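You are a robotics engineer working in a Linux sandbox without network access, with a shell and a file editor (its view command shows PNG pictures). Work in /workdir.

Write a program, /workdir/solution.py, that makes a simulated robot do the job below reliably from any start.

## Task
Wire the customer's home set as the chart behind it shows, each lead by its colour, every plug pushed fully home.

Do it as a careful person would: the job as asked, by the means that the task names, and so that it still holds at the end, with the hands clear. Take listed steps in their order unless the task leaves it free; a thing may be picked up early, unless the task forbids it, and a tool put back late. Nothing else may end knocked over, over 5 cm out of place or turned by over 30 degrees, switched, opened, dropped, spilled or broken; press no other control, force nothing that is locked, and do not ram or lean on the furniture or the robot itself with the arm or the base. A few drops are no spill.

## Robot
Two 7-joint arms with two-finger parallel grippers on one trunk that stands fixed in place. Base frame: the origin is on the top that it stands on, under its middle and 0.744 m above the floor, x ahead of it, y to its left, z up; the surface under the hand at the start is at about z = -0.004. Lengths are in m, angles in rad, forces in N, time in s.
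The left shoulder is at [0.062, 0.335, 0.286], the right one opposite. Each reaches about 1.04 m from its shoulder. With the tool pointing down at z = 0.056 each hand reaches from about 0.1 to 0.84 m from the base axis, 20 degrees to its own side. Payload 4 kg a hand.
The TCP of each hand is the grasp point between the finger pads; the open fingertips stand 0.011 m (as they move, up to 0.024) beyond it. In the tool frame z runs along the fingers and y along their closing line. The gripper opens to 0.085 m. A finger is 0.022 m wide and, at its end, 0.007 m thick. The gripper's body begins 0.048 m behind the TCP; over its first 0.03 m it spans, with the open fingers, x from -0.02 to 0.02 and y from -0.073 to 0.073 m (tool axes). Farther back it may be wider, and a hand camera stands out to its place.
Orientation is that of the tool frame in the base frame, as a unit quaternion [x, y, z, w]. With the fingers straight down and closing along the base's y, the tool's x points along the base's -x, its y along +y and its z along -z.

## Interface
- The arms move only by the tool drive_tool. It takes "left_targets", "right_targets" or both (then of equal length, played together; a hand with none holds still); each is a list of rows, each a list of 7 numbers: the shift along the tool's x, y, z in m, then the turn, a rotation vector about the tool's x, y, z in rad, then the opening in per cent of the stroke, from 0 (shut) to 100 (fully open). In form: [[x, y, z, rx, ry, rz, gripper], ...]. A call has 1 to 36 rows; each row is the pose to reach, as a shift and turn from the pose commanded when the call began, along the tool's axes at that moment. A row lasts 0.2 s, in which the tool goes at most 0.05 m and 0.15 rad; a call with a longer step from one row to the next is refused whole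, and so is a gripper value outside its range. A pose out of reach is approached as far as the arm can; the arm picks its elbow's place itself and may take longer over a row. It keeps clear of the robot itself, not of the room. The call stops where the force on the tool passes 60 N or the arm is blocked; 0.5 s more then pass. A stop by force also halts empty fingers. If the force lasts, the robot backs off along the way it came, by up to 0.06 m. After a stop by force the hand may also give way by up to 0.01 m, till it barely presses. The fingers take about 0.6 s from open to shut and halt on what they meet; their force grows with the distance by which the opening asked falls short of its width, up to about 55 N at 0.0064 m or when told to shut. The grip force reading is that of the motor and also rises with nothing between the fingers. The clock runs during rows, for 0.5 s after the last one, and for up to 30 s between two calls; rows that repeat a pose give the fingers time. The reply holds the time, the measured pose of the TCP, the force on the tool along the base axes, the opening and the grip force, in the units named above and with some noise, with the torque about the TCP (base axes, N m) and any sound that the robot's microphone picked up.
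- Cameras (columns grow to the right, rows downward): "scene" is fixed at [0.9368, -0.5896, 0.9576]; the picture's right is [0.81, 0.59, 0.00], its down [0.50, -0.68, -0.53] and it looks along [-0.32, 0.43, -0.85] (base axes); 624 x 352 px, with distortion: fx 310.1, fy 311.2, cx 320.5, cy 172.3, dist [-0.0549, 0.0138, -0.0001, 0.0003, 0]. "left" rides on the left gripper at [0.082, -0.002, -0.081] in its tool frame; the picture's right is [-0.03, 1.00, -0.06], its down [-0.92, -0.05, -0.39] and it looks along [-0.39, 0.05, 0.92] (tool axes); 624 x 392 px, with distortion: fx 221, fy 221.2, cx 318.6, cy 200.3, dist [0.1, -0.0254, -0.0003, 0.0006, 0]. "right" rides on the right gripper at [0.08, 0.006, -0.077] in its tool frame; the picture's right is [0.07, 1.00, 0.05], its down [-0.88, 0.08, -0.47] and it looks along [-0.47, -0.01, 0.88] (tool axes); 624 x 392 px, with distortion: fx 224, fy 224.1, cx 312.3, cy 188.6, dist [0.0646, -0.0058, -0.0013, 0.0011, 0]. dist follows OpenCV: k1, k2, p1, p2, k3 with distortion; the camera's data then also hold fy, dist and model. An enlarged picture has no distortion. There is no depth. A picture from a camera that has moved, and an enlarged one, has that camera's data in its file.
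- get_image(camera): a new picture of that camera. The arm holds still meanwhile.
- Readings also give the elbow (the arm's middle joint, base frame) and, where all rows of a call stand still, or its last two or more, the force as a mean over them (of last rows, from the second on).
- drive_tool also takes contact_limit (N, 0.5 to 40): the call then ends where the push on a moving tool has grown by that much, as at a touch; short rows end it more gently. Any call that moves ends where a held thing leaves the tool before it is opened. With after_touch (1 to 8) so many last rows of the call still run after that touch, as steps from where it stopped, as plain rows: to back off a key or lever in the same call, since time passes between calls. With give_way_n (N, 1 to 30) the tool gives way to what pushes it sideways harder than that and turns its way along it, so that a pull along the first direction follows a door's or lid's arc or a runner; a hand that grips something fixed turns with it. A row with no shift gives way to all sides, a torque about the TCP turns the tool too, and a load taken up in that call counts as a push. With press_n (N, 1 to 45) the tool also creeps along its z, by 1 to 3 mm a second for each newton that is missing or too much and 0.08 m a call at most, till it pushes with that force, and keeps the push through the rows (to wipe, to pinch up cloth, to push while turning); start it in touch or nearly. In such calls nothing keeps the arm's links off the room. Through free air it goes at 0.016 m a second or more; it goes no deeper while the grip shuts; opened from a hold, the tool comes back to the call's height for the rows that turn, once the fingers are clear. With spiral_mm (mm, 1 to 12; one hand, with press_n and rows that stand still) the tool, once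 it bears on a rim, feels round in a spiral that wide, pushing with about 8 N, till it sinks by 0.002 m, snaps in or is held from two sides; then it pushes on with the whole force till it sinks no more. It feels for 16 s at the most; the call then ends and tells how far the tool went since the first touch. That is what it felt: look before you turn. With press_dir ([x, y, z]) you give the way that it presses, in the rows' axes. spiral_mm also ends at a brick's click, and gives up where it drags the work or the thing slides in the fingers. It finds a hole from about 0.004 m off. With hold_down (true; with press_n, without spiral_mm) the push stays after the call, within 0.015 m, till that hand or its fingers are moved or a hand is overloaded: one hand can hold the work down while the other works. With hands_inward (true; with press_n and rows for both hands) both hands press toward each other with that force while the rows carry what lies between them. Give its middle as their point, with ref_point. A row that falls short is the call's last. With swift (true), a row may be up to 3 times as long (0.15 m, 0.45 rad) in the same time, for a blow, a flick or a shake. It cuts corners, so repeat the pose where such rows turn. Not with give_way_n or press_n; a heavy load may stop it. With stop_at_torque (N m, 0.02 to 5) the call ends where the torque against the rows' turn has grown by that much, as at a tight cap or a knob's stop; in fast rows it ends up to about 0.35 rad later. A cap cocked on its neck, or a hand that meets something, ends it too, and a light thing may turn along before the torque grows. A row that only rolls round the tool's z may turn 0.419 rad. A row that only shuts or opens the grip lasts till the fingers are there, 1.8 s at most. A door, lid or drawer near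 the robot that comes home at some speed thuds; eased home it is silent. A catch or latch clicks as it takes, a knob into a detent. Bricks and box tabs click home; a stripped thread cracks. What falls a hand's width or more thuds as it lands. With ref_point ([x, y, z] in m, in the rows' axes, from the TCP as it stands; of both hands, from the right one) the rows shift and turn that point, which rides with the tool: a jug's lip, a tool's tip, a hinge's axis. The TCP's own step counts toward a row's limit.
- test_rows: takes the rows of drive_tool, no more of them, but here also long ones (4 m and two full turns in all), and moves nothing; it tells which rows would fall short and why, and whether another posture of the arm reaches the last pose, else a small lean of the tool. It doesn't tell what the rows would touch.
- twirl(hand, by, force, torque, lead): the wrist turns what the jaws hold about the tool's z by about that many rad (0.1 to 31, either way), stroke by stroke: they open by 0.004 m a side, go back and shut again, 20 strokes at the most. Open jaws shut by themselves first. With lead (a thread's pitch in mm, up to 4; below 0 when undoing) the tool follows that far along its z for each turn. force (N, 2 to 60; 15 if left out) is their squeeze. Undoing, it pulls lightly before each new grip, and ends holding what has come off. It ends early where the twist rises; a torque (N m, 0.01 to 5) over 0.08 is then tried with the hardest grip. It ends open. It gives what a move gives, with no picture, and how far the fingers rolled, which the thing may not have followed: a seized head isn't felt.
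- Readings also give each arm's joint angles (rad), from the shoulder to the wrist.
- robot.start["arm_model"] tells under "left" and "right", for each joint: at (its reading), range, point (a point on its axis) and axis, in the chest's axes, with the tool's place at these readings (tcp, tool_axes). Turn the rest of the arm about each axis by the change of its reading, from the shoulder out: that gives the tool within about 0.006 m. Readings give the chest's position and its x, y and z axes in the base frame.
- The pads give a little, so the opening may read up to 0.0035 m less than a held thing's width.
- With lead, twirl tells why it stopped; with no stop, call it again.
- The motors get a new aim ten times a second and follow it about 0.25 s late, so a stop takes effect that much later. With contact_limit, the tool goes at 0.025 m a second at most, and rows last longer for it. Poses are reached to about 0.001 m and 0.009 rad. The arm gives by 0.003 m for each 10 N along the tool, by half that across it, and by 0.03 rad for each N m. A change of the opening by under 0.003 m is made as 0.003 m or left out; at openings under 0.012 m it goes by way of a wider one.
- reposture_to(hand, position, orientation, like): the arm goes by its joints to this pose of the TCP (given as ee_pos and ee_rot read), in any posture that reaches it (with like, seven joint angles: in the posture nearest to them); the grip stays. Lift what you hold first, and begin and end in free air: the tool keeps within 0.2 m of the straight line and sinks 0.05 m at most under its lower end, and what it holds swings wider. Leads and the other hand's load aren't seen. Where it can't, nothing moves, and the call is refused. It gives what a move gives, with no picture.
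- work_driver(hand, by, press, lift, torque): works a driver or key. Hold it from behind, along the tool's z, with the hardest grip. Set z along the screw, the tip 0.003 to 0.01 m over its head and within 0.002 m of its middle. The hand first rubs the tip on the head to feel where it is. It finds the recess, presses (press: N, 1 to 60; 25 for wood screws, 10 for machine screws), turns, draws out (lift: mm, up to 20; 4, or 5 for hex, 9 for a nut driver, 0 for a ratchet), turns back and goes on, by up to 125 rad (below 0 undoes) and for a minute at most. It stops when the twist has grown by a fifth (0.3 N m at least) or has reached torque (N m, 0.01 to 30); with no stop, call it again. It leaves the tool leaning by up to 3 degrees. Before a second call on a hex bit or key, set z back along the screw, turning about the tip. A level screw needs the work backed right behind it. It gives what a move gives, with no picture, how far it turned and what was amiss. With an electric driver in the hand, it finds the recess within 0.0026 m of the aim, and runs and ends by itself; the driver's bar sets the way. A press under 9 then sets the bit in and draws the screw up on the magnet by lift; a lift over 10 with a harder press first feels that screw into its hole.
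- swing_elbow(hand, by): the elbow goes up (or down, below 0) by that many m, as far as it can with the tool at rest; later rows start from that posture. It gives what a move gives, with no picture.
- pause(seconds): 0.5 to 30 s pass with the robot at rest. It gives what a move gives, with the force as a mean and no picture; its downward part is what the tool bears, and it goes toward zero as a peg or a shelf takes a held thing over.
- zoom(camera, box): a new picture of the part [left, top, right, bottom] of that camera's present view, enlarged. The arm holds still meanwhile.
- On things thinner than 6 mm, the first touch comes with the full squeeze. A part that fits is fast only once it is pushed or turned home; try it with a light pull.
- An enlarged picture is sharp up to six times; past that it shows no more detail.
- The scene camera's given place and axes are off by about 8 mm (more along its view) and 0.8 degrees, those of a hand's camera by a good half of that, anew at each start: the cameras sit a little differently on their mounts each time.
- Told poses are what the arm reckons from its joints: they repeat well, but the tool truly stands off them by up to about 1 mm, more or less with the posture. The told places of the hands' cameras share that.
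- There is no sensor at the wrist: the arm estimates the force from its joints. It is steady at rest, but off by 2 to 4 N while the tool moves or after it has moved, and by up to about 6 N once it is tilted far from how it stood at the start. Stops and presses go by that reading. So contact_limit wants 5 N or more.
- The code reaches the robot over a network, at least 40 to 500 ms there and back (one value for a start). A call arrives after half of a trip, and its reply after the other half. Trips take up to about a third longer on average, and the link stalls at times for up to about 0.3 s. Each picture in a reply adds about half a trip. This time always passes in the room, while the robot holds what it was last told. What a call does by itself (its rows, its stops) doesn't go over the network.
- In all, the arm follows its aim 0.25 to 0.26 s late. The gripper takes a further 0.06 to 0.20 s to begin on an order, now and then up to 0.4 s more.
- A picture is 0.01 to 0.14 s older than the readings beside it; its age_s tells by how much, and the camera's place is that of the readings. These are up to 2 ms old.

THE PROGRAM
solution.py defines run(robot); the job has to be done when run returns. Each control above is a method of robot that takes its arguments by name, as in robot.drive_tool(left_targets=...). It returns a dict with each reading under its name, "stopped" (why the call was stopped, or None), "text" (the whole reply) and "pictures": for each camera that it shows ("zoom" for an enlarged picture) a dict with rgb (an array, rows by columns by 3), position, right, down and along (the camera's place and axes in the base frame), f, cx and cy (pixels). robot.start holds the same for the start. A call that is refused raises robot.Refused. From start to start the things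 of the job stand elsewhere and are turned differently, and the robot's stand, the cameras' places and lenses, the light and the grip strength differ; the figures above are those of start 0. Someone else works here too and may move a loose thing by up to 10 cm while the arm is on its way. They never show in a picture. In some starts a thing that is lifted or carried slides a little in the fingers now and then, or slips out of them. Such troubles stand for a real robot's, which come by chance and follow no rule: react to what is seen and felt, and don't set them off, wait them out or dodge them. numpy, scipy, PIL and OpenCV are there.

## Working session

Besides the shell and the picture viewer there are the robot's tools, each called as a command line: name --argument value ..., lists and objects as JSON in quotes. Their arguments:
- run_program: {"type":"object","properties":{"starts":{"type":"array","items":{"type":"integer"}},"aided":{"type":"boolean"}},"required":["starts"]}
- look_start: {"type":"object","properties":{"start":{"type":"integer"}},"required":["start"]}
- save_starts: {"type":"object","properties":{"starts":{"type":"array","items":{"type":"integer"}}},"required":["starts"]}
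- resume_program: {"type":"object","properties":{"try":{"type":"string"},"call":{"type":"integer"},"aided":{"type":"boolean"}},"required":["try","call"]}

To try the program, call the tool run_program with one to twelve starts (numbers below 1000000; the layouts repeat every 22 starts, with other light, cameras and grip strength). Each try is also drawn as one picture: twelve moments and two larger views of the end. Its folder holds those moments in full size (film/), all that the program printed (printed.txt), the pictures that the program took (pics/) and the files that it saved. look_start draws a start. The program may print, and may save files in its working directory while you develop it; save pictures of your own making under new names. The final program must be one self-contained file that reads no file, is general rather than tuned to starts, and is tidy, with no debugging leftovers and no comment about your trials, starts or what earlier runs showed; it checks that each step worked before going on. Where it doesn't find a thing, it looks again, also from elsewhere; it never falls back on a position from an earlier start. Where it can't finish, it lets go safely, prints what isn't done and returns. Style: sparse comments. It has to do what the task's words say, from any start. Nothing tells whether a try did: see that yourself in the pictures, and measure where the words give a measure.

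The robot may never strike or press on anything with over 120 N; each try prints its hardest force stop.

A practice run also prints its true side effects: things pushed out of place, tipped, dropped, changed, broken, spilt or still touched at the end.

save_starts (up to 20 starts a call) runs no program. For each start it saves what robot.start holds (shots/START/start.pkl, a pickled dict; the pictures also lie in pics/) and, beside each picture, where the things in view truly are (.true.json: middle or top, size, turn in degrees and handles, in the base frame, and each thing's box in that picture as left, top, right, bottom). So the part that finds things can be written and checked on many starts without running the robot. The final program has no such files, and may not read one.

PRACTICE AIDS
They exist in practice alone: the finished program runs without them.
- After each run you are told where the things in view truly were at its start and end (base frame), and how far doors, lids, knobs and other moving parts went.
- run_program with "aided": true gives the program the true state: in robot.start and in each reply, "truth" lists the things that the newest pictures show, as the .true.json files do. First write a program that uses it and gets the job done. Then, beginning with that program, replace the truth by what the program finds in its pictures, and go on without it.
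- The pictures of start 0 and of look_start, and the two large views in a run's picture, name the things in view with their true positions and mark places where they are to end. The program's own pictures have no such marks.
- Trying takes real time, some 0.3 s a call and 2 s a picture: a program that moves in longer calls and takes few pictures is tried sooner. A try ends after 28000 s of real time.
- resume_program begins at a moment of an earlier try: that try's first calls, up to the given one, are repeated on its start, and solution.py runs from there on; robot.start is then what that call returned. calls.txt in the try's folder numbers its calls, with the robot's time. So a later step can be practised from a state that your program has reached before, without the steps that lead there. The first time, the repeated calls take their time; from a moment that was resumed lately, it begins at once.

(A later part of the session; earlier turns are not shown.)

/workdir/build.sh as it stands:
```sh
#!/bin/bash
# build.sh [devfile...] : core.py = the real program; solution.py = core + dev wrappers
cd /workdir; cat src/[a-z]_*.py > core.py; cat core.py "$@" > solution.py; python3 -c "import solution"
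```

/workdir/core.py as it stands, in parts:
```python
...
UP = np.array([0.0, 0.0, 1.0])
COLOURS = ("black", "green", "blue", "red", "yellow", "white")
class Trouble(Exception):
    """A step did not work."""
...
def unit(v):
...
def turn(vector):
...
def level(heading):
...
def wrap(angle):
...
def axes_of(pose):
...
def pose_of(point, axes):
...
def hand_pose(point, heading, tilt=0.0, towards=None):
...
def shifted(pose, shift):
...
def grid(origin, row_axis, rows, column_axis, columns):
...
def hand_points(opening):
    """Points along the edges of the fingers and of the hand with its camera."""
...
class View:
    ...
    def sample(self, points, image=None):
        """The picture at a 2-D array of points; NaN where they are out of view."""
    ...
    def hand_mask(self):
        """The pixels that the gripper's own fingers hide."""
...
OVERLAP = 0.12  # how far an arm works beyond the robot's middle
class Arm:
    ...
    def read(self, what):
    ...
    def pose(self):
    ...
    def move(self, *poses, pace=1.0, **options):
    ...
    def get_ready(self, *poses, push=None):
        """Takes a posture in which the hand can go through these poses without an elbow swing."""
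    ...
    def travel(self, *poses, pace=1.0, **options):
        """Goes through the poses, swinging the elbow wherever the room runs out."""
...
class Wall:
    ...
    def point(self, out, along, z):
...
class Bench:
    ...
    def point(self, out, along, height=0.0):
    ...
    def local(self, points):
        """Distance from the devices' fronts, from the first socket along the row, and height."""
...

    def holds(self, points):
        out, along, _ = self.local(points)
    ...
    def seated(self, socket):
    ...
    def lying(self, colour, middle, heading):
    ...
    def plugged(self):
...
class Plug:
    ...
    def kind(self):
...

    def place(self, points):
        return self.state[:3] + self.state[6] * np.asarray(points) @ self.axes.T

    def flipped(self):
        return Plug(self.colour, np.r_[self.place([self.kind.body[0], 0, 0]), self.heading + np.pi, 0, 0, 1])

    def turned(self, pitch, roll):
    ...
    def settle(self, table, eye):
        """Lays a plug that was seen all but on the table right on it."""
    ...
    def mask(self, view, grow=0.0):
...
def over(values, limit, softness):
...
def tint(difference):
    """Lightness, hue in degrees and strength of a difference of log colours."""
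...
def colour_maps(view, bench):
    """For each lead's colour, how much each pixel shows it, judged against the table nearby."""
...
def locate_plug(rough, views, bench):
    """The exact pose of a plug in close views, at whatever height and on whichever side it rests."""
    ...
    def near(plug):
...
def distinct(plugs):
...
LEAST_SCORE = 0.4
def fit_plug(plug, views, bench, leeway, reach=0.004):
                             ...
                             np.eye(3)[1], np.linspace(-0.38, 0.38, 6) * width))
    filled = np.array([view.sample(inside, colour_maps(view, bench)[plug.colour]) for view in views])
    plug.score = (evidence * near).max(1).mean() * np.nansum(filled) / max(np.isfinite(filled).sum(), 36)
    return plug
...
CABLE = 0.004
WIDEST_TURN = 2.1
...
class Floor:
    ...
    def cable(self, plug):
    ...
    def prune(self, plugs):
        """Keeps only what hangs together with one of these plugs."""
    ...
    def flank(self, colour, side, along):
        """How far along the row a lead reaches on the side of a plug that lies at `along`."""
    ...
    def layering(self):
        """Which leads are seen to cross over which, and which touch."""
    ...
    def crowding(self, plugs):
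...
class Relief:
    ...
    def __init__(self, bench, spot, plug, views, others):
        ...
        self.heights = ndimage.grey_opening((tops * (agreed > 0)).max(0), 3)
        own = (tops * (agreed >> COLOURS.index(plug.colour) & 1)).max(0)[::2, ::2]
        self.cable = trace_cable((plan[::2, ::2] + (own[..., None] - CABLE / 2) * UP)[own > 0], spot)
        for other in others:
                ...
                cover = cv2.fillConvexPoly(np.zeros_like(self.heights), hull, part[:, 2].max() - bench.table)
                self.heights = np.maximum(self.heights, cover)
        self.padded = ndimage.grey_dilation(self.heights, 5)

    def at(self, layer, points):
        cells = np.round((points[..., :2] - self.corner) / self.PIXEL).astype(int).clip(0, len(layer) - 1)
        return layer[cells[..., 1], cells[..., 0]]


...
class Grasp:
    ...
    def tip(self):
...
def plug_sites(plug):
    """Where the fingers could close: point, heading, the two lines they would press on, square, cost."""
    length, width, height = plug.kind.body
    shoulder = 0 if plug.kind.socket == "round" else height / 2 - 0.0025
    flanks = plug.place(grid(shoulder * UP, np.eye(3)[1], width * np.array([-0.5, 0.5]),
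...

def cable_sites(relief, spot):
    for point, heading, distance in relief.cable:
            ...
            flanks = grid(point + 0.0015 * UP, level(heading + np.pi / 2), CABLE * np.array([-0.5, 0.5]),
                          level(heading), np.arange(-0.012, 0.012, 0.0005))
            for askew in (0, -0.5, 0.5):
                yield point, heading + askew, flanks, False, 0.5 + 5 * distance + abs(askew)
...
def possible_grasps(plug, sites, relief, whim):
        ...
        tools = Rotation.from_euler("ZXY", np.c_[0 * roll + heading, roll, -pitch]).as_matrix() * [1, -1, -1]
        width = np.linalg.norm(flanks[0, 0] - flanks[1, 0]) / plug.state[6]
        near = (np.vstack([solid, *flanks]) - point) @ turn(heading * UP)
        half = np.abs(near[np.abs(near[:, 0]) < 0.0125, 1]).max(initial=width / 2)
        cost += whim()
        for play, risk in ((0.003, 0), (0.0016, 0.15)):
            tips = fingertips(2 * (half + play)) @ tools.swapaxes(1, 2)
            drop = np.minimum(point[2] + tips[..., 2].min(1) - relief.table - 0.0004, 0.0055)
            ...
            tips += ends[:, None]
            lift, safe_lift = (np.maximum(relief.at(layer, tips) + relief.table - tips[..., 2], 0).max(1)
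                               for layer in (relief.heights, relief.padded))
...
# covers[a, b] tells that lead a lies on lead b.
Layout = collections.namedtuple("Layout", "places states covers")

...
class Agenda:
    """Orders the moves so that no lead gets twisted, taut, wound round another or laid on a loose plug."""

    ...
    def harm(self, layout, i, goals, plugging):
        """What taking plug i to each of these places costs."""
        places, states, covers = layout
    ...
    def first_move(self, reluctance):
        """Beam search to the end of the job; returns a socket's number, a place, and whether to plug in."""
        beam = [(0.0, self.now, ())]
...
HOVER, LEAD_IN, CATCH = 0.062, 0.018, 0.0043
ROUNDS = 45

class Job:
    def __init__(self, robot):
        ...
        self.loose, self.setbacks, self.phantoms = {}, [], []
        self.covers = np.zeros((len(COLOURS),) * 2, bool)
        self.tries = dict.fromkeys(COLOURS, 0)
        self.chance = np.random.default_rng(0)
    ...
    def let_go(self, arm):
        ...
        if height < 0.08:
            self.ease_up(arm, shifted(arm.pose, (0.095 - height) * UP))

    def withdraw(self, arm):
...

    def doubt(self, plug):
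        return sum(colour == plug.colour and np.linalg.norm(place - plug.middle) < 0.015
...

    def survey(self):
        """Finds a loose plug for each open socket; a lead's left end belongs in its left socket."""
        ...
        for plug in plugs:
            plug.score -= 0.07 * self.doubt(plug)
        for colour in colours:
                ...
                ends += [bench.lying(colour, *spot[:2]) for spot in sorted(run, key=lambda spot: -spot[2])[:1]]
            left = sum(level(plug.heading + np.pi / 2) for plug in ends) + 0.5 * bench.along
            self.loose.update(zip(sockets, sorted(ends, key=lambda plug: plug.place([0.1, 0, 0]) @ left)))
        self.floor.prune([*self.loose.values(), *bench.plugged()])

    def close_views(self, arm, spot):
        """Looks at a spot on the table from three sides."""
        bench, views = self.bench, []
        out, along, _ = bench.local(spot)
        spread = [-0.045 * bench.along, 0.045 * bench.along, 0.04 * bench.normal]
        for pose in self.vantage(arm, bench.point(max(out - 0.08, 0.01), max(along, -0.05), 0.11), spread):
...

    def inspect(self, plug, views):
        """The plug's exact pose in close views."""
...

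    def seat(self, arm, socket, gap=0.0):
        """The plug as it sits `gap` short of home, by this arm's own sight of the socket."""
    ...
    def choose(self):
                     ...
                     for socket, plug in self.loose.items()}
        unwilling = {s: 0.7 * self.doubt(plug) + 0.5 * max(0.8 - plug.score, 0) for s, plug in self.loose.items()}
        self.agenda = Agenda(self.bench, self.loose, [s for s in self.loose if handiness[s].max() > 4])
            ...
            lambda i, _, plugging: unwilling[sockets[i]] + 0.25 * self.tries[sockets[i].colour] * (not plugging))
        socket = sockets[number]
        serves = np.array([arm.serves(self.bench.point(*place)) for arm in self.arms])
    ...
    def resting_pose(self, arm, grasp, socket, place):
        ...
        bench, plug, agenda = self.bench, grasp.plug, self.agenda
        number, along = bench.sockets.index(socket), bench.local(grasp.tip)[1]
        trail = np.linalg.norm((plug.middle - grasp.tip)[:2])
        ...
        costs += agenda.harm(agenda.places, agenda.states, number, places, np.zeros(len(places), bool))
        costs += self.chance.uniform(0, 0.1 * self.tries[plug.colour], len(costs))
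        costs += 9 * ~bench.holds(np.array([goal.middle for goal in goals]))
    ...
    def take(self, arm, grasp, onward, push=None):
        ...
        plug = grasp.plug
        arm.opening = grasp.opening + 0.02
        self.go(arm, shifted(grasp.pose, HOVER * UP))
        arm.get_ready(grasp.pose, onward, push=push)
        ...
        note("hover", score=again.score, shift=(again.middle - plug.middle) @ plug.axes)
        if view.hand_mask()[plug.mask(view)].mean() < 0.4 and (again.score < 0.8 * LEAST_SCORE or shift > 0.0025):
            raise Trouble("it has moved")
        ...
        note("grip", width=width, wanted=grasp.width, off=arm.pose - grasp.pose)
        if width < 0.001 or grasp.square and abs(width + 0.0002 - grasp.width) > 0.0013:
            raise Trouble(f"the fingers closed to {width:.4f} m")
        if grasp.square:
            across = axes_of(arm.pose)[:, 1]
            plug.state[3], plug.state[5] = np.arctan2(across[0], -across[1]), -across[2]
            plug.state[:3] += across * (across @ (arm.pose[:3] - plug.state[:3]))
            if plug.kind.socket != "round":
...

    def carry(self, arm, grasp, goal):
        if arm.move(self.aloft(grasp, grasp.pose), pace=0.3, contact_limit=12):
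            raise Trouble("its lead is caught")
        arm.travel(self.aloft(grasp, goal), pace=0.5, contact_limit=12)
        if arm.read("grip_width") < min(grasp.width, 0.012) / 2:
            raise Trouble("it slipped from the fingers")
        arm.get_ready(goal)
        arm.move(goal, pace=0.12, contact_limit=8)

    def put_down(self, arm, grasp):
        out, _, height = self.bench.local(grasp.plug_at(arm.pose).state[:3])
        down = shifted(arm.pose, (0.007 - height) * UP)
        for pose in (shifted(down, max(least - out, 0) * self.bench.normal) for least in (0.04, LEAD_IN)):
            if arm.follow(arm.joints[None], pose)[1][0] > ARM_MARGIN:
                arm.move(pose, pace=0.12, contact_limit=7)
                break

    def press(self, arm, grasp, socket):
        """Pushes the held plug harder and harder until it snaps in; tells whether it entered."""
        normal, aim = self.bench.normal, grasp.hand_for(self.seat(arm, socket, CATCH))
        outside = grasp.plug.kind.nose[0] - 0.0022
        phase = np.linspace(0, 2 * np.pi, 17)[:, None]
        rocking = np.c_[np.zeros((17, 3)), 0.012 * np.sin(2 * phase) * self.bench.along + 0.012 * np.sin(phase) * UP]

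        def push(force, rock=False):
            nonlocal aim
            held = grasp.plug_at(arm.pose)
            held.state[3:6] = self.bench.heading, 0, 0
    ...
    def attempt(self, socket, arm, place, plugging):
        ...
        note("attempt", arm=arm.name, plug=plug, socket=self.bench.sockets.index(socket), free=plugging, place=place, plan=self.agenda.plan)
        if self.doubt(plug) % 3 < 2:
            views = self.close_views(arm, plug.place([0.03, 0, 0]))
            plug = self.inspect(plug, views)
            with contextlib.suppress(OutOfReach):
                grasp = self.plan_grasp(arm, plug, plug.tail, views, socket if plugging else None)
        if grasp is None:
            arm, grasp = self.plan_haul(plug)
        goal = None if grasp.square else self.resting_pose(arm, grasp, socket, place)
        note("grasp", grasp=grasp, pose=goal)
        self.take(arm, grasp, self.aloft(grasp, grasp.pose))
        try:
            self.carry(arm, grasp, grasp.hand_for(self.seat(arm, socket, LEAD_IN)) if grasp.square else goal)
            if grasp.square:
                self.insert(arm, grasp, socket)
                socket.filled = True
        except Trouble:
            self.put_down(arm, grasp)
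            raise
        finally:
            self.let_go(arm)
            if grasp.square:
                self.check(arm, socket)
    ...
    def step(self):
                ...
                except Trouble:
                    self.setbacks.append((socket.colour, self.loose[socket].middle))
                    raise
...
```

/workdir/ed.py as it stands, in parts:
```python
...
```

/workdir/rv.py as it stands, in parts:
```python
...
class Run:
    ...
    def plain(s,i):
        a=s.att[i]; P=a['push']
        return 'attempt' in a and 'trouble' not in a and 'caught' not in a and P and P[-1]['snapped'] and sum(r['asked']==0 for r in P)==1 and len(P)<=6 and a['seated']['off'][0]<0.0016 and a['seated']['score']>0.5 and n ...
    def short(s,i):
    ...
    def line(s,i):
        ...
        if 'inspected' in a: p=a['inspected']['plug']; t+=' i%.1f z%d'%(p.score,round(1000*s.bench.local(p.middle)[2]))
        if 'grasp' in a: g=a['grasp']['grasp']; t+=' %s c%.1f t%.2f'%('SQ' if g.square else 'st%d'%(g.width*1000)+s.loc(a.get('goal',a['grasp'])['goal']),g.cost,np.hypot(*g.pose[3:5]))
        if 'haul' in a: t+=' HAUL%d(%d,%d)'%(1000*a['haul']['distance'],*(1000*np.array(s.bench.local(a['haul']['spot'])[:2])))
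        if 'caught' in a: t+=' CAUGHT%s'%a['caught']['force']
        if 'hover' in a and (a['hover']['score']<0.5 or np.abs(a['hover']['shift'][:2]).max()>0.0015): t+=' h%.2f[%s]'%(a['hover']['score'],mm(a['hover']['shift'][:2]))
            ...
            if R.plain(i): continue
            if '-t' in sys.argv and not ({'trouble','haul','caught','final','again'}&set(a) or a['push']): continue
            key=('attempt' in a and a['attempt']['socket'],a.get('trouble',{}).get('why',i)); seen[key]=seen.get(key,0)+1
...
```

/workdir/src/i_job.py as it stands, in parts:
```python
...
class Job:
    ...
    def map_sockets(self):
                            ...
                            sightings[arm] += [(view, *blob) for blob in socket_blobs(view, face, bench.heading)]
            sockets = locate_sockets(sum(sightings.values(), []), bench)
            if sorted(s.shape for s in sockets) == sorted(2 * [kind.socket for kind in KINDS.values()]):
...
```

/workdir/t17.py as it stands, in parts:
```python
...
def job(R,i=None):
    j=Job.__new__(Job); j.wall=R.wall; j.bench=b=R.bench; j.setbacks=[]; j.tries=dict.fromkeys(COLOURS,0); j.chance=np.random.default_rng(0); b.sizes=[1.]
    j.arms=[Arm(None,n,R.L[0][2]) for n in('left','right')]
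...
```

View /workdir/v/a.png

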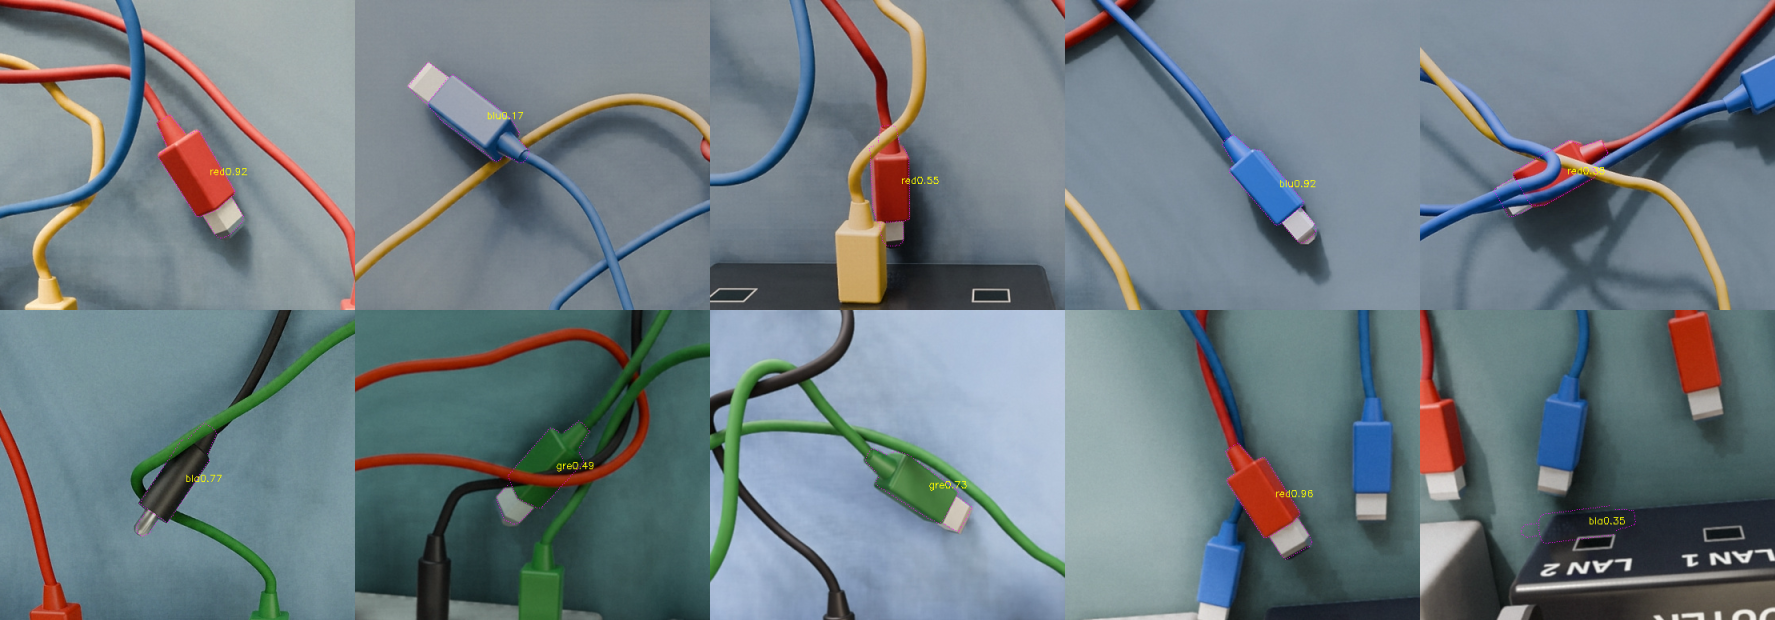

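```bash
cd /workdir && python - <<'E'
from ed import *
sub('f_plug','''    filled = np.array([view.sample(inside, colour_maps(view, bench)[plug.colour]) for view in views])
''','''    filled, glare = (np.array([view.sample(inside, colour_maps(view, bench)[colour]) for view in views])
                     for colour in (plug.colour, "white"))
    filled = np.maximum(filled, 0.6 * glare)
''')
# relief
sub('g_grasp','''        own = (tops * (agreed >> COLOURS.index(plug.colour) & 1)).max(0)[::2, ::2]
''','''        own = agreed >> COLOURS.index(plug.colour) & 1
        self.foreign = ndimage.grey_opening((tops * (agreed > 0) * (1 - own)).max(0), 5)
        own = (tops * own).max(0)[::2, ::2]
''')
sub('g_grasp','''                self.heights = np.maximum(self.heights, cover)
''','''                self.heights, self.foreign = np.maximum([self.heights, self.foreign], cover)
''')
sub('g_grasp','''        return layer[cells[..., 1], cells[..., 0]]
''','''        return layer[cells[..., 1], cells[..., 0]] + self.table

    def bycatch(self, point, heading, half):
        """How surely fingers that far to each side of a point would take another lead along."""
        gap = grid(point, level(heading), np.arange(-0.014, 0.012, 0.001),
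                   level(heading + np.pi / 2), np.arange(-half, half, 0.001))
        beside, above = self.at(self.foreign, gap) > point[2] - 0.004, self.at(self.heights, gap) > point[2] + 0.016
        return min(beside.sum() / 40, 1) + min(above.sum() / 40, 1)
''')
between('g_grasp','''    length, width, height = plug.kind.body
    shoulder =''','def cable_sites(','''    def flanks(start, end, width, height):
        width, height = (height, width) if plug.on_side else (width, height)
        shoulder = 0 if plug.kind.socket == "round" else height / 2 - 0.0025
        return upright.place(grid(shoulder * UP, np.eye(3)[1], width * np.array([-0.5, 0.5]),
                                  np.eye(3)[0], np.arange(start + 0.001, end, 0.002)))

    upright = plug.turned(plug.state[4], wrap(4 * plug.state[5]) / 4)
    body, nose = flanks(0, *plug.kind.body), flanks(-plug.kind.nose[0], 0, *plug.kind.nose[1:])
    level_enough = not plug.on_side and abs(plug.state[4]) < 0.3
    for behind, cost in ((0.018, 0), (0.021, 0.03), (0.015, 0.05), (0.024, 0.2), (0.028, 0.4),
                         (0.011, 0.1), (0.004, 0.2), (-0.004, 0.5), (0.032, 0.6), (-0.013, 1.5)):
        for askew in (0, -0.3, 0.3, -0.6, 0.6, -0.9, 0.9):
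            yield (plug.place([behind, 0, 0]), plug.heading + askew, body if behind > -0.01 else nose,
                   level_enough and not askew and 0.014 < behind < 0.03, cost + abs(askew))


''')
sub('g_grasp','for askew in (0, -0.5, 0.5):','for askew in (0, -0.45, 0.45, -0.8, 0.8):')
sub('g_grasp','np.arange(-0.012, 0.012, 0.0005))','np.arange(-0.018, 0.018, 0.0005))')
sub('g_grasp','''flanks[1, 0]) / plug.state[6]
''','''flanks[1, 0])
''')
sub('g_grasp','''        half = np.abs(near[np.abs(near[:, 0]) < 0.0125, 1]).max(initial=width / 2)
        cost += whim()
        for play, risk in ((0.003, 0), (0.0016, 0.15)):
''','''        half = np.abs(near[(np.abs(near[:, :2]) < (0.0125, 0.03)).all(1), 1]).max(initial=width / 2)
        cost += whim()
        for play, risk in ((0.003, 0), (0.0016, 0.15)):
            risk += 1.5 * relief.bycatch(point, heading, half + play)
''')
sub('g_grasp','relief.at(layer, tips) + relief.table - tips','relief.at(layer, tips) - tips')

# job
between('i_job','    def doubt(self, plug):','    def survey(self):','''    def doubt(self, plug, records=None):
        """How often something has gone wrong with a plug in this place."""
        return sum(other.colour == plug.colour and np.linalg.norm(other.middle - plug.middle) < 0.02
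                   for other in (self.setbacks if records is None else records))

    def cable_end(self, plug):
        """A stand-in, if there is one, for the unseen plug at the other end of this plug's cable."""
        run = sorted((spot for spot in self.floor.cable(plug) if 0.15 < spot[2] < 0.5), key=lambda spot: -spot[2])
        for end, heading, _ in run[:1]:
            onward = sum(point - end for point, *_ in run if np.linalg.norm(point - end) < 0.03)
            heading += np.pi * (onward @ level(heading) < 0)
            yield self.bench.lying(plug.colour, end - 0.015 * level(heading), heading)

''')
between('i_job','            plug.score -= 0.07 * self.doubt(plug)','            left = sum(level','''            plug.score -= 0.12 * self.doubt(plug, self.phantoms) + 0.12 * (bench.local(plug.middle)[0] < 0.006)
        for colour in colours:
            sockets = self.open_sockets(colour)
            ends = [plug for plug in distinct(plugs) if plug.colour == colour][:len(sockets)]
            known = ends + [plug for plug in bench.plugged() if plug.colour == colour]
            if len(known) == 1:
                ends += self.cable_end(known[0])
''')
sub('i_job','''        self.floor.prune([*self.loose.values(), *bench.plugged()])
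''','''        self.floor.prune([*self.loose.values(), *bench.plugged()])
        seen, touching = self.floor.layering()
        known = seen | self.covers & ~seen.T
        self.covers = touching & (known | (self.handled[:, None] > self.handled) & ~known.T)
''')
sub('i_job','''        self.covers = np.zeros((len(COLOURS),) * 2, bool)
''','''        self.covers, self.handled = np.zeros((len(COLOURS),) * 2, bool), np.zeros(len(COLOURS))
''')
sub('i_job','''        out, along, _ = bench.local(spot)
        spread =''','''        out, along, _ = bench.local(spot + self.chance.uniform(-0.012, 0.012, 3))
        spread =''')
between('i_job','    def inspect(self, plug, views):','    def seat(self','')
between('i_job','        unwilling = {s: 0.7','        socket = sockets[number]','''
        def reluctance(number, place, plugging):
            plug = self.loose[sockets[number]]
            there = self.bench.lying(plug.colour, self.bench.point(*place), self.bench.heading)
            return (0.1 * (self.doubt(plug) + self.tries[plug.colour])
                    + self.floor.crowding([plug, there]) @ [3, 0 if plugging else 10])

        ready = [socket for socket in self.loose if handiness[socket].max() > 4]
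        self.agenda = Agenda(self.bench, self.floor, self.covers, self.loose, ready)
        number, place, plugging = self.agenda.first_move(reluctance)
''')
between('i_job','''        number, along = bench.sockets.index(socket), bench.local(grasp.tip)[1]''','''        costs += self.chance.uniform(0, 0.1 * self.tries''','''        number, tip = bench.sockets.index(socket), grasp.tip
        along, trail = bench.local(tip)[1], np.linalg.norm((plug.middle - tip)[:2])
        hauling = trail > 0.065
        lanes = np.arange(min(along, place[1]) - 0.09, max(along, place[1]) + 0.1, 0.012)
        spots = grid(bench.point(0, 0), bench.normal, np.arange(0.04, 0.17, 0.015), bench.along, lanes).reshape(-1, 3)
        rolls = (-0.85, 0.85) if plug.on_side and grasp.width > 2 * CABLE else (0,)
        poses, goals, costs = [], [], []
        for share, tilt, roll in itertools.product((0, 0.5, 0.9), (0.1, 0.22, 0.4), rolls):
            heading = np.clip(grasp.pose[5] + share * wrap(bench.heading - plug.heading), -WIDEST_TURN, WIDEST_TURN)
            axes = turn(roll * level(heading)) @ axes_of(hand_pose(np.zeros(3), heading, tilt, bench.heading))
            held = replace(grasp, pose=pose_of(np.zeros(3), axes))
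            laid = grasp.plug_at(held.pose)
            lowest = min(max(laid.lowest, held.tip[2] - 0.012), (hand_points(round(grasp.width + 0.008, 3)) @ axes[2]).min())
            for spot in spots:
                if hauling:
                    behind = (plug.middle + 0.25 * (spot - tip) - spot) * (1 - UP)
                    dragged = spot + unit(behind) * min(np.linalg.norm(behind), trail)
                    goals.append(bench.lying(plug.colour, dragged, np.arctan2(-behind[1], -behind[0])))
                    pull = np.linalg.norm((plug.middle - spot)[:2]) - trail
                    cost = 30 * max(np.linalg.norm(spot - tip) - 0.09, 0) + 40 * max(0.05 - pull, 0)
                else:
                    goals.append(bench.lying(plug.colour, spot + laid.middle - held.tip, laid.heading))
                    cost = 0.3 * abs(laid.state[4]) + 0.3 * abs(np.sin(laid.state[5]))
                    cost += over(0.025, np.linalg.norm(goals[-1].middle - plug.middle), 0.02)
                taut = np.linalg.norm(bench.local(spot)[:2] - agenda.now.places[agenda.mates[number]]) + trail - 0.33
                poses.append(shifted(held.pose, spot - held.tip * (1 - UP) + (0.001 - lowest) * UP))
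                costs.append(cost + 30 * max(taut, 0) + 0.8 * (1 - np.cos(goals[-1].heading - bench.heading)))
        poses, places = np.array(poses), np.array([bench.local(goal.middle)[:2] for goal in goals])
        costs += 10 * self.floor.crowding(goals) + np.abs(places - place) @ [10, 4 if hauling else 12]
        costs += 40 * np.maximum(0.05 + 0.035 * any(rolls) - places[:, 0], 0)
        astray = np.delete(agenda.between(agenda.now, place, places), number, 1).sum(1)
        harm = agenda.harm(agenda.now, number, places, np.zeros(len(places), bool))
        costs += 0.3 * harm if hauling else harm + astray
''')
between('i_job','''        if view.hand_mask()[plug.mask(view)].mean() < 0.4''','''        arm.opening = grasp.opening
''','''        if (np.linalg.norm(grasp.tip - plug.middle) < 0.045 and view.hand_mask()[plug.mask(view)].mean() < 0.4
                and (again.score < 0.35 * plug.score or again.score > 0.6 and shift > 0.003)):
            raise Trouble("it has moved")
''')
between('i_job','''        if width < 0.001 or grasp.square and''','''        if grasp.square:
            across''','''        if grasp.width > 0.012 and abs(width - plug.kind.body[2]) < 0.0007:
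            plug.state[5], grasp.square = np.pi / 2, False
        elif not 0.0008 < width < grasp.width + 0.0032 or grasp.square and abs(width + 0.0002 - grasp.width) > 0.0013:
            raise Trouble(f"the fingers closed to {width:.4f} m")
''')
between('i_job','    def carry(self, arm, grasp, goal):','    def put_down(','''    def carry(self, arm, grasp, goal):
        """Takes the held plug to a goal, sliding it out first from beneath plugs that are in."""
        bench, plug = self.bench, grasp.plug
        start = grasp.pose
        if any(np.linalg.norm((other.middle - plug.middle)[:2]) < 0.05 for other in bench.plugged()):
            back = np.clip(0.055 - bench.local(plug.state[:3])[0], 0, 0.035)
            with contextlib.suppress(Trouble):
                arm.travel(shifted(start, back * bench.normal + 0.008 * UP), pace=0.2, contact_limit=8)
            start = arm.pose
        for last in (False, True):
            try:
                if bench.local(arm.pose[:3])[2] < 0.07:
                    arm.travel(self.aloft(grasp, arm.pose), pace=0.3, contact_limit=12)
                arm.travel(self.aloft(grasp, goal), pace=0.5, contact_limit=12)
                break
            except Trouble:
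                note("snag")
                if last or arm.read("grip_width") < grasp.width / 2:
                    with contextlib.suppress(Trouble):
                        arm.travel(np.r_[start[:2], arm.pose[2], start[3:]], pace=0.5, contact_limit=12)
                    raise
        if arm.read("grip_width") < min(grasp.width, 0.012) / 2:
            raise Trouble("it slipped from the fingers")
        arm.get_ready(goal)
        arm.move(goal, pace=0.12, contact_limit=8)

''')
between('i_job','''        if self.doubt(plug) % 3 < 2:''','''            if grasp.square:
                self.insert''','''        if self.doubt(plug) % 3 < 2:
            views = self.close_views(arm, plug.place([0.03, 0, 0]))
            seen = locate_plug(plug, views, self.bench)
            note("fitted", plug=seen)
            if seen.score > LEAST_SCORE:
                plug = seen
                plug.settle(self.bench.table, np.mean([view.eye for view in views], 0))
                with contextlib.suppress(OutOfReach):
                    grasp = self.plan_grasp(arm, plug, plug.tail, views, socket if plugging else None)
            elif plug.score:
                self.phantoms.append(plug)
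                raise Trouble("it is not where it seemed to be")
        if grasp is None or grasp.cost > 4 and not self.doubt(plug):
            arm, grasp = self.plan_haul(plug)
        note("grasp", grasp=grasp)
        self.take(arm, grasp, self.aloft(grasp, grasp.pose))
        self.handled[COLOURS.index(plug.colour)] = self.readings["clock"]
        try:
            self.carry(arm, grasp, grasp.hand_for(self.seat(arm, socket, LEAD_IN)) if grasp.square
                       else self.resting_pose(arm, grasp, socket, place))
''')
sub('i_job','''            self.ease_up(arm, shifted(arm.pose, (0.095 - height) * UP))
''','''            across = axes_of(arm.pose)[:, 1]
            self.ease_up(arm, shifted(arm.pose, (0.095 - height) * unit(UP - across[2] * across)))
''')
sub('i_job','self.setbacks.append((socket.colour, self.loose[socket].middle))','self.setbacks.append(self.loose[socket])')
sub('i_job','ROUNDS = 45','ROUNDS = 50')
s=open('rv.py').read()
s=s.replace("+s.loc(a.get('goal',a['grasp'])['goal'])","+(s.loc(a['goal']['goal']) if 'goal' in a else '')")
s=s.replace("        if 'caught' in a: t+=","        if 'snag' in a: t+=' SNAG'\n        if 'inspected' in a and abs(a['inspected']['plug'].state[5])>0.5: t+=' ROLL%.1f'%a['inspected']['plug'].state[5]\n        if 'caught' in a: t+=")
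s=s.replace("and 'caught' not in a and","and 'caught' not in a and 'snag' not in a and").replace("{'trouble','haul','caught','final','again'}&set(a) or a['push']","{'trouble','haul','caught','final','again','snag'}&set(a) or a['push'] or 'ROLL' in R.line(i)").replace("len(P)<=6","len(P)<=8")
open('rv.py','w').write(s)
s=open('t17.py').read().replace("j.setbacks=[];","j.setbacks=[]; j.phantoms=[]; j.covers=np.zeros((6,6),bool); j.handled=np.zeros(6);")
open('t17.py','w').write(s)
E
./build.sh devlog.py; python t36.py 019:32:24
cat > t37.py <<'E'
# plans from first surveys
from t17 import *
import glob
for n in sys.argv[1:]:
    n,*i=n.split(':'); n=n if '_' in n else glob.glob('runs/01[689]_start'+n)[-1][5:]; R=Run(n); j=job(R,int(i[0]) if i else 0); t=time.time(); j.choose(); A=j.agenda; N='kgbryw'
    print(n[9:],'mid%d'%(100*A.middle),' '.join('%d:%d,%d'%(i,*(100*p)) for i,p in enumerate(A.now.places)),[N[a]+N[b] for a,b in np.argwhere(j.covers)]); print('    %.1f/%d/%.0fs'%(A.cost,len(A.plan),time.time()-t),' '.join('%d%s'%(i,'' if pl else '>%d'%(g[1]*100)) for i,g,pl in A.plan))
E
python t37.py 22 23 24 25 28 29 31 32 37 42 43
```

```text
32 24 blue (118,528|-124) z11.2 [-0.224 -0.28   1.   ] s0.21 1.1s
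22 mid48 0:10,7 1:5,-2 2:8,12 3:10,0 4:5,40 5:6,47 6:5,59 7:3,22 8:4,29 9:10,57 10:16,60 11:4,63 []
    22.5/18/14s 11 10>64 8>35 7>30 3 2 1 0 4 8>43 7>38 5 8 10 7 6 9>57 9
23 mid42 0:9,16 1:5,0 2:7,18 3:10,15 4:9,47 5:8,50 6:17,54 7:8,26 8:11,37 9:10,64 10:13,65 11:19,75 ['gk', 'rb', 'yr']
    40.3/30/17s 11>73 6>55 10>67 1 0 8>39 4>35 11 6>45 9 10 7>30 2>23 3>19 2>15 4 3 8>41 7>36 6>31 8>45 5>40 2 8>49 6>45 5 6>53 7 6 8
24 mid38 0:22,14 1:14,0 2:15,22 3:16,12 4:8,36 5:6,46 6:8,52 7:2,20 8:2,25 9:14,57 10:2,74 11:3,76 ['bg']
    31.8/23/14s 0>16 3>10 1>4 4>31 8>37 9>57 10 11 7>26 9 0 3 2>15 1 5>42 8>47 5>36 7 4 5 6 8 2
25 mid53 0:8,15 1:2,0 2:11,18 3:7,3 4:9,42 5:4,50 6:9,57 7:3,29 8:13,34 9:11,62 10:18,67 11:8,71 ['ry']
    24.0/19/11s 10>65 8>38 0>8 2 3 1>12 0 1 7>33 11 4 8>46 7 5 6>51 9 6 8 10
28 mid44 0:12,19 1:5,4 2:15,22 3:5,10 4:12,44 5:15,56 6:8,52 7:3,24 8:3,29 9:10,57 10:8,58 11:7,73 []
    32.9/25/16s 4>37 5>43 0>0 10 11 9 3>16 2>11 0 8>31 7>26 3 6>47 2 8>51 1 4>31 5>37 6>41 7>46 4 5 6 7 8
29 mid41 0:14,9 1:11,5 2:12,21 3:20,4 4:2,40 5:3,48 6:6,59 7:6,25 8:7,33 9:9,61 10:3,78 11:0,80 []
    28.5/23/14s 2>15 3>20 10>67 11>73 3 1>0 0>4 1 6>53 9 0 10 2 8>31 4>35 5>41 8 7>45 4 5 6 7 11
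31 mid47 0:9,17 1:15,1 2:5,20 3:12,9 4:10,38 5:14,47 6:13,53 7:9,27 8:11,31 9:4,60 10:12,71 11:10,79 ['gb']
    24.6/19/11s 1>5 4>35 5>40 0 8 9 6>53 10 11 3>15 7>45 4 5 6 2>11 3 2 7 1
32 mid39 0:10,16 1:20,3 2:7,18 3:16,5 4:7,49 5:7,51 6:5,55 7:12,31 8:4,35 9:5,63 10:7,74 11:3,74 ['ry']
    27.2/23/14s 1>0 3>11 8>43 7>37 4>25 5 4 8>49 7 9>60 6 9 10 1>5 0 11>73 3>13 2>9 3 2 1 8 11
37 mid63 0:8,17 1:4,-2 2:14,21 3:5,6 4:6,41 5:17,47 6:10,57 7:4,23 8:5,28 9:13,61 10:12,67 11:15,72 ['gk', 'gb', 'yw']
    35.5/27/19s 5>46 11>72 9>64 6>51 0>12 2>19 9 10>63 4>33 5>38 10 6>43 8 4>27 5 6 7 4 1>2 0>-1 11 3>14 2>9 3 2 1 0
42 mid45 0:21,16 1:2,-3 2:22,21 3:3,7 4:6,42 5:8,48 6:6,56 7:7,20 8:4,27 9:8,62 10:11,67 11:9,68 []
    31.1/20/14s 0>12 2>17 4>35 11 5>40 6>51 9 10 1>2 2 8>45 4 5 7 3 0>6 1 6 0 8
43 mid62 0:21,11 1:2,4 2:7,21 3:7,5 4:13,34 5:17,42 6:3,58 7:5,38 8:4,43 9:12,63 10:6,75 11:2,79 ['rb']
    26.1/20/11s 0>10 4 5>32 9>64 6>51 9 10 5 2 1>-1 3 11>73 11 0>3 8>45 1 7 6 0 8
```

```bash
cd /workdir && cat > src/h_plan.py <<'E'
# The order of the moves. A place is a complex number: distance from the devices + i * distance along the row.

HALF_LEAD, HANDY = 0.195, 0.065
AWKWARD, READY, PLUGGED = range(3)
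TANGLE, BEAM = 8, 300

# covers[a, b] tells that lead a lies on lead b. Each field has a first axis that counts layouts.
Layouts = collections.namedtuple("Layouts", "places states covers")


def hindrance(end, mate, plugged, place):
    """How much the lead from an end to its mate bars the fingers from a plug at a place."""
    angles = np.linspace(-0.14, 1.82, 15, dtype=np.float32)
    half, offset = (np.complex64(z)[:, None] for z in ((mate - end) / 2, end - place))
    bulge = 0.9 * np.sqrt(np.maximum(HALF_LEAD ** 2 - np.abs(half) ** 2, 0.002))
    apart = np.abs(offset + half * (1 - np.cos(angles)) + bulge * np.sin(angles))
    tall = np.where(plugged[:, None], over(0.6, angles, 0.3), over(0.2, angles, 0.3))
    return ((2 + 6 * tall) * over(0.018 + 0.01 * tall, apart, 0.024)).max(1)


class Agenda:
    """Orders the moves so that no lead gets twisted, taut, wound round another or laid on a loose plug."""

    def __init__(self, bench, floor, covers, plugs, ready):
        sockets, numbers = bench.sockets, np.arange(len(bench.sockets))
        self.homes = np.array([bench.place(bench.seated(s).middle) for s in sockets])
        places = np.array([bench.place(plugs.get(s, bench.seated(s)).middle) for s in sockets])
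        states = np.array([READY if s in ready else AWKWARD if s in plugs else PLUGGED for s in sockets])
        self.now = Layouts(places[None], states[None], covers[None])
        self.leads = np.array([COLOURS.index(s.colour) for s in sockets])
        self.mates = ((self.leads == self.leads[:, None]) & (numbers != numbers[:, None])).argmax(1)
        self.sides = np.sign(numbers - self.mates)
        self.flanks = np.array([floor.flank(s.colour, *where) for s, *where in zip(sockets, self.sides, places.imag)])
        self.middle = -bench.origin[1] / bench.along[1]
        self.lanes = np.arange(-0.1, bench.length + 0.1, 0.02)

    def one_arm(self, a, b):
        return (np.minimum(a, b) > self.middle - OVERLAP) | (np.maximum(a, b) < self.middle + OVERLAP)

    @staticmethod
    def between(places, starts, goals):
        """Which of the places lie between a start and its goal, along the row."""
        return (places - goals[:, None]).imag * (places - np.reshape(starts, (-1, 1))).imag < 0

    def harm(self, before, i, goals, plugging):
        """What taking plug i to each of these places costs."""
        mate, lead = self.mates[i], self.leads[i]
        places, states = (np.where(self.mates == mate, new[:, None], old)
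                          for new, old in zip((goals, PLUGGED * plugging), before))
        loose, above = states < PLUGGED, before.covers[:, self.leads, lead]
        span = goals - places[:, mate]
        costs = TANGLE * over(0.025, span.imag * self.sides[i], 0.04) + 30 * np.maximum(np.abs(span) - 0.24, 0)
        costs += 4 * np.maximum(np.abs(span.imag) - 0.13, 0) * loose[:, [i, mate]].sum(1)
        costs += 1.5 * np.abs(goals - before.places[:, i]) * (above & loose).sum(1)
        costs += (self.between(before.places, before.places[:, i], goals) * (TANGLE * above + 0.2 * ~loose)).sum(1)
        for j in np.flatnonzero(self.leads != lead):
            near = np.abs((places[:, j] - goals).imag) < 0.16
            for a, b in ((i, j), (j, i)):
                rows = np.flatnonzero(near & loose[:, b])
                costs[rows] += hindrance(places[rows, a], places[rows, self.mates[a]], ~loose[rows, a], places[rows, b])
        return costs

    def moves(self, layouts, i):
        """Each move of plug i: the layout that it starts from, its cost, and the layout that it leaves."""
        here, home, lead = layouts.places[:, i, None].imag, self.homes[i].imag, self.leads[i]
        staging = np.abs(self.lanes - (here + home) / 2) < np.abs(here - home) / 2 + 0.09
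        staging &= self.one_arm(self.lanes, here) & (layouts.states[:, i, None] < PLUGGED)
        rows, choice = np.nonzero(np.c_[layouts.states[:, i] == READY, staging])
        goals, plugging = np.r_[self.homes[i], HANDY + 1j * self.lanes][choice], choice == 0
        places, states, covers = after = Layouts(*(field[rows] for field in layouts))
        waiting = np.interp(layouts.places.real, (0.1, 0.16, 0.2), (0, 0.1, 0.8)).sum(1)
        costs = 1 + waiting[rows] + self.harm(after, i, goals, plugging)
        flanks = np.where(places == self.now.places, self.flanks, places.imag + 0.02 * self.sides)
        inside = (flanks - goals[:, None].imag) * self.sides > -0.01
        covered = inside & inside[:, self.mates] & ~covers[:, self.leads, lead] | self.between(places, places[:, i], goals)
        covers[:, lead, self.leads] |= (covered | covered[:, self.mates]) & (self.leads != lead)
        places[:, i], states[:, i] = goals, np.where(plugging, PLUGGED, self.one_arm(goals.imag, home))
        return rows, costs, *after

    def outlook(self, places, states, covers):
        """A guess at what finishing from each layout costs."""
        left = HW[0] * (PLUGGED - states) + HW[1] * np.abs((places - self.homes).imag)
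        costs = left @ np.linspace(HW[2], HW[3], len(self.homes))
        for i, j in itertools.combinations(range(len(self.homes)), 2):
            up, down = covers[:, self.leads[i], self.leads[j]], covers[:, self.leads[j], self.leads[i]]
            stuck = (up | (states[:, j] == PLUGGED)) & (down | (states[:, i] == PLUGGED))
            costs += (places[:, i].imag > places[:, j].imag) * (HW[4] + TANGLE * stuck)
        return costs

    def first_move(self, reluctance):
        """Beam search to the end of the job; returns a socket's number, a place, and whether to plug in."""
        layouts, spent, plans, best = self.now, np.zeros(1), [[]], (np.inf, None)
        while len(spent) and len(plans[0]) < 40:
            found = [self.moves(layouts, i) for i in range(len(self.homes))]
            rows, costs, places, states, covers = map(np.concatenate, zip(*found))
            moved = np.repeat(np.arange(len(found)), [len(move[0]) for move in found])

            def move(k):
                return moved[k], places[k, moved[k]], states[k, moved[k]] == PLUGGED

            spent = spent[rows] + costs + (0 if plans[0] else [reluctance(*move(k)) for k in range(len(rows))])
            order = np.argsort(spent + self.outlook(places, states, covers))[:20 * BEAM]
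            lanes = places[order].imag
            kinds = np.c_[states[order], lanes.argsort(1), np.searchsorted(self.homes.imag, lanes)]
            kept = order[np.sort(np.unique(kinds @ np.sqrt(np.pi + np.arange(kinds.shape[1])), return_index=True)[1])[:BEAM]]
            to_do = (PLUGGED - states[kept]).sum(1)
            for k in kept[to_do == 0]:
                best = min(best, (spent[k], plans[rows[k]] + [move(k)]), key=lambda option: option[0])
            kept = kept[(to_do > 0) & (spent[kept] + to_do < best[0])]
            layouts, spent = Layouts(places[kept], states[kept], covers[kept]), spent[kept]
            plans = [plans[rows[k]] + [move(k)] for k in kept]
        self.cost, self.plan = best  # dev
        return (best[1] or plans[0])[0]


HW = (1.3, 6, 1, 1, 0)
E
python - <<'E'
from ed import *
sub('e_socket','''    def holds(self, points):''','''    def place(self, points):
        out, along, _ = self.local(points)
        return out + 1j * along

    def holds(self, points):''')
s=open('src/i_job.py').read().replace('self.bench.point(*place)','self.bench.point(place.real, place.imag)'); open('src/i_job.py','w').write(s)
sub('i_job','np.linalg.norm(bench.local(spot)[:2] - agenda.now.places[agenda.mates[number]])','abs(bench.place(spot) - agenda.now.places[0, agenda.mates[number]])')
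sub('i_job','min(along, place[1]) - 0.09, max(along, place[1])','min(along, place.imag) - 0.09, max(along, place.imag)')
between('i_job','        poses, places = np.array(poses), np.array([bench.local','        harm = agenda.harm','''        poses, places = np.array(poses), bench.place(np.array([goal.middle for goal in goals]))
        costs += 10 * self.floor.crowding(goals) + 40 * np.maximum(0.05 + 0.035 * any(rolls) - places.real, 0)
        costs += 10 * np.abs((places - place).real) + (4 if hauling else 12) * np.abs((places - place).imag)
        astray = np.delete(agenda.between(agenda.now.places, place, places), number, 1).sum(1)
''')
E
./build.sh devlog.py
cat > t38.py <<'E'
# planner tuning on stored agendas
from t17 import *
import glob,pickle,os
if not os.path.exists('v/ag.pkl'):
    D={}
    for n in '22 23 24 25 28 29 31 32 37 42 43 5 8 11'.split():
        R=Run(glob.glob('runs/01[89]_start'+n)[-1][5:]); j=job(R,0); core.BEAM=3; j.choose(); D[n]=j.agenda
    pickle.dump(D,open('v/ag.pkl','wb'))
D=pickle.load(open('v/ag.pkl','rb'))
for core.BEAM,*core.HW in eval(sys.argv[1]):
    t=time.time(); C=[]
    for n,A in D.items(): A.first_move(lambda *m:0); C.append((A.cost,len(A.plan or [])))
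    print(core.BEAM,core.HW,np.round(np.array(C)[:,0]).astype(int),np.mean(C,0),'%.1fs'%((time.time()-t)/len(D)),flush=True)
E
export OMP_NUM_THREADS=1; python t38.py "[(150,1.3,6,1,1,0)]"; python t38.py "[(150,1.3,6,1.4,1,0),(150,1.3,6,1,1.4,0),(150,1.3,3,1,1,0.5),(150,1.1,3,1,1,1)]" & python t38.py "[(150,1,0,1,1,0.7),(150,1,3,1.3,1,0.5),(150,1.6,6,1,1,1),(150,1,6,1,1,0.3)]"; wait
```

```text
150 [1.3, 6, 1, 1, 0] [23 32 30 23 29 27 24 27 35 29 24 27 21 21] [26.509 21.   ] 1.0s
150 [1.3, 6, 1.4, 1, 0] [23 32 32 24 29 27 24 27 35 29 24 36 21 23] [27.512 21.571] 1.2s
150 [1, 0, 1, 1, 0.7] [27 35 34 24 30 27 25 27 35 29 25 27 22 24] [28.    22.286] 1.2s
150 [1, 3, 1.3, 1, 0.5] [22 31 32 24 35 27 25 28 35 30 24 27 21 21] [27.185 21.429] 1.1s
150 [1.3, 6, 1, 1.4, 0] [22 32 33 23 31 27 24 27 35 29 24 36 21 21] [27.471 21.786] 1.3s
150 [1.3, 3, 1, 1, 0.5] [22 31 32 24 29 27 24 27 37 28 24 27 21 23] [26.83  20.929] 1.1s
150 [1.6, 6, 1, 1, 1] [23 33 36 24 25 30 24 27 36 29 24 29 21 22] [27.411 21.071] 1.4s
150 [1, 6, 1, 1, 0.3] [23 32 33 24 25 27 24 28 35 30 24 27 21 21] [26.625 20.857] 1.0s
150 [1.1, 3, 1, 1, 1] [27 31 36 27 25 30 24 28 36 31 24 29 21 23] [28.047 21.571] 1.0s
```

```bash
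cd /workdir && export OMP_NUM_THREADS=1; python t38.py "[(700,1.1,6,1,1,0.2)]"; python - <<'E'
from ed import *
between('h_plan','        left = HW[0]','        for i, j in itertools','        costs = (1.1 * (PLUGGED - states) + 6 * np.abs((places - self.homes).imag)).sum(1)\n')
sub('h_plan','HW[4]','0.2'); sub('h_plan','HW = (1.3, 6, 1, 1, 0)\n',''); sub('h_plan','8, 300','8, 700')
from t17 import *
R=Run('019_start32'); b=R.bench; a=R.att[24]; p=locate_plug(a['attempt']['plug'],a['views'][:3],b)
for v in a['views'][:3]:
    s=np.median(v.sample(p.place(grid(0.005*UP,np.eye(3)[0],np.linspace(.006,.021,5),np.eye(3)[1],np.linspace(-.004,.004,3)))),(0,1)); t=np.nanmedian(v.sample(grid(p.middle,b.normal,np.linspace(-.04,.04,15),b.along,np.linspace(-.04,.04,15))),(0,1)); print(s,t,np.array(tint(np.log((s+10)/(t+10)))))
E
```

```text
700 [1.1, 6, 1, 1, 0.2] [22 31 29 24 25 27 24 27 33 29 24 26 21 21] [25.963 20.286] 3.8s
[157.656 164.043 177.75 ] [126.914 136.797 143.516] [  0.191 -28.038   0.026]
[171.125 179.934 200.125] [145.628 154.967 163.119] [  0.162 -78.848   0.039]
[149.328 162.625 186.125] [134.844 144.556 152.521] [  0.131 -98.835   0.07 ]
```

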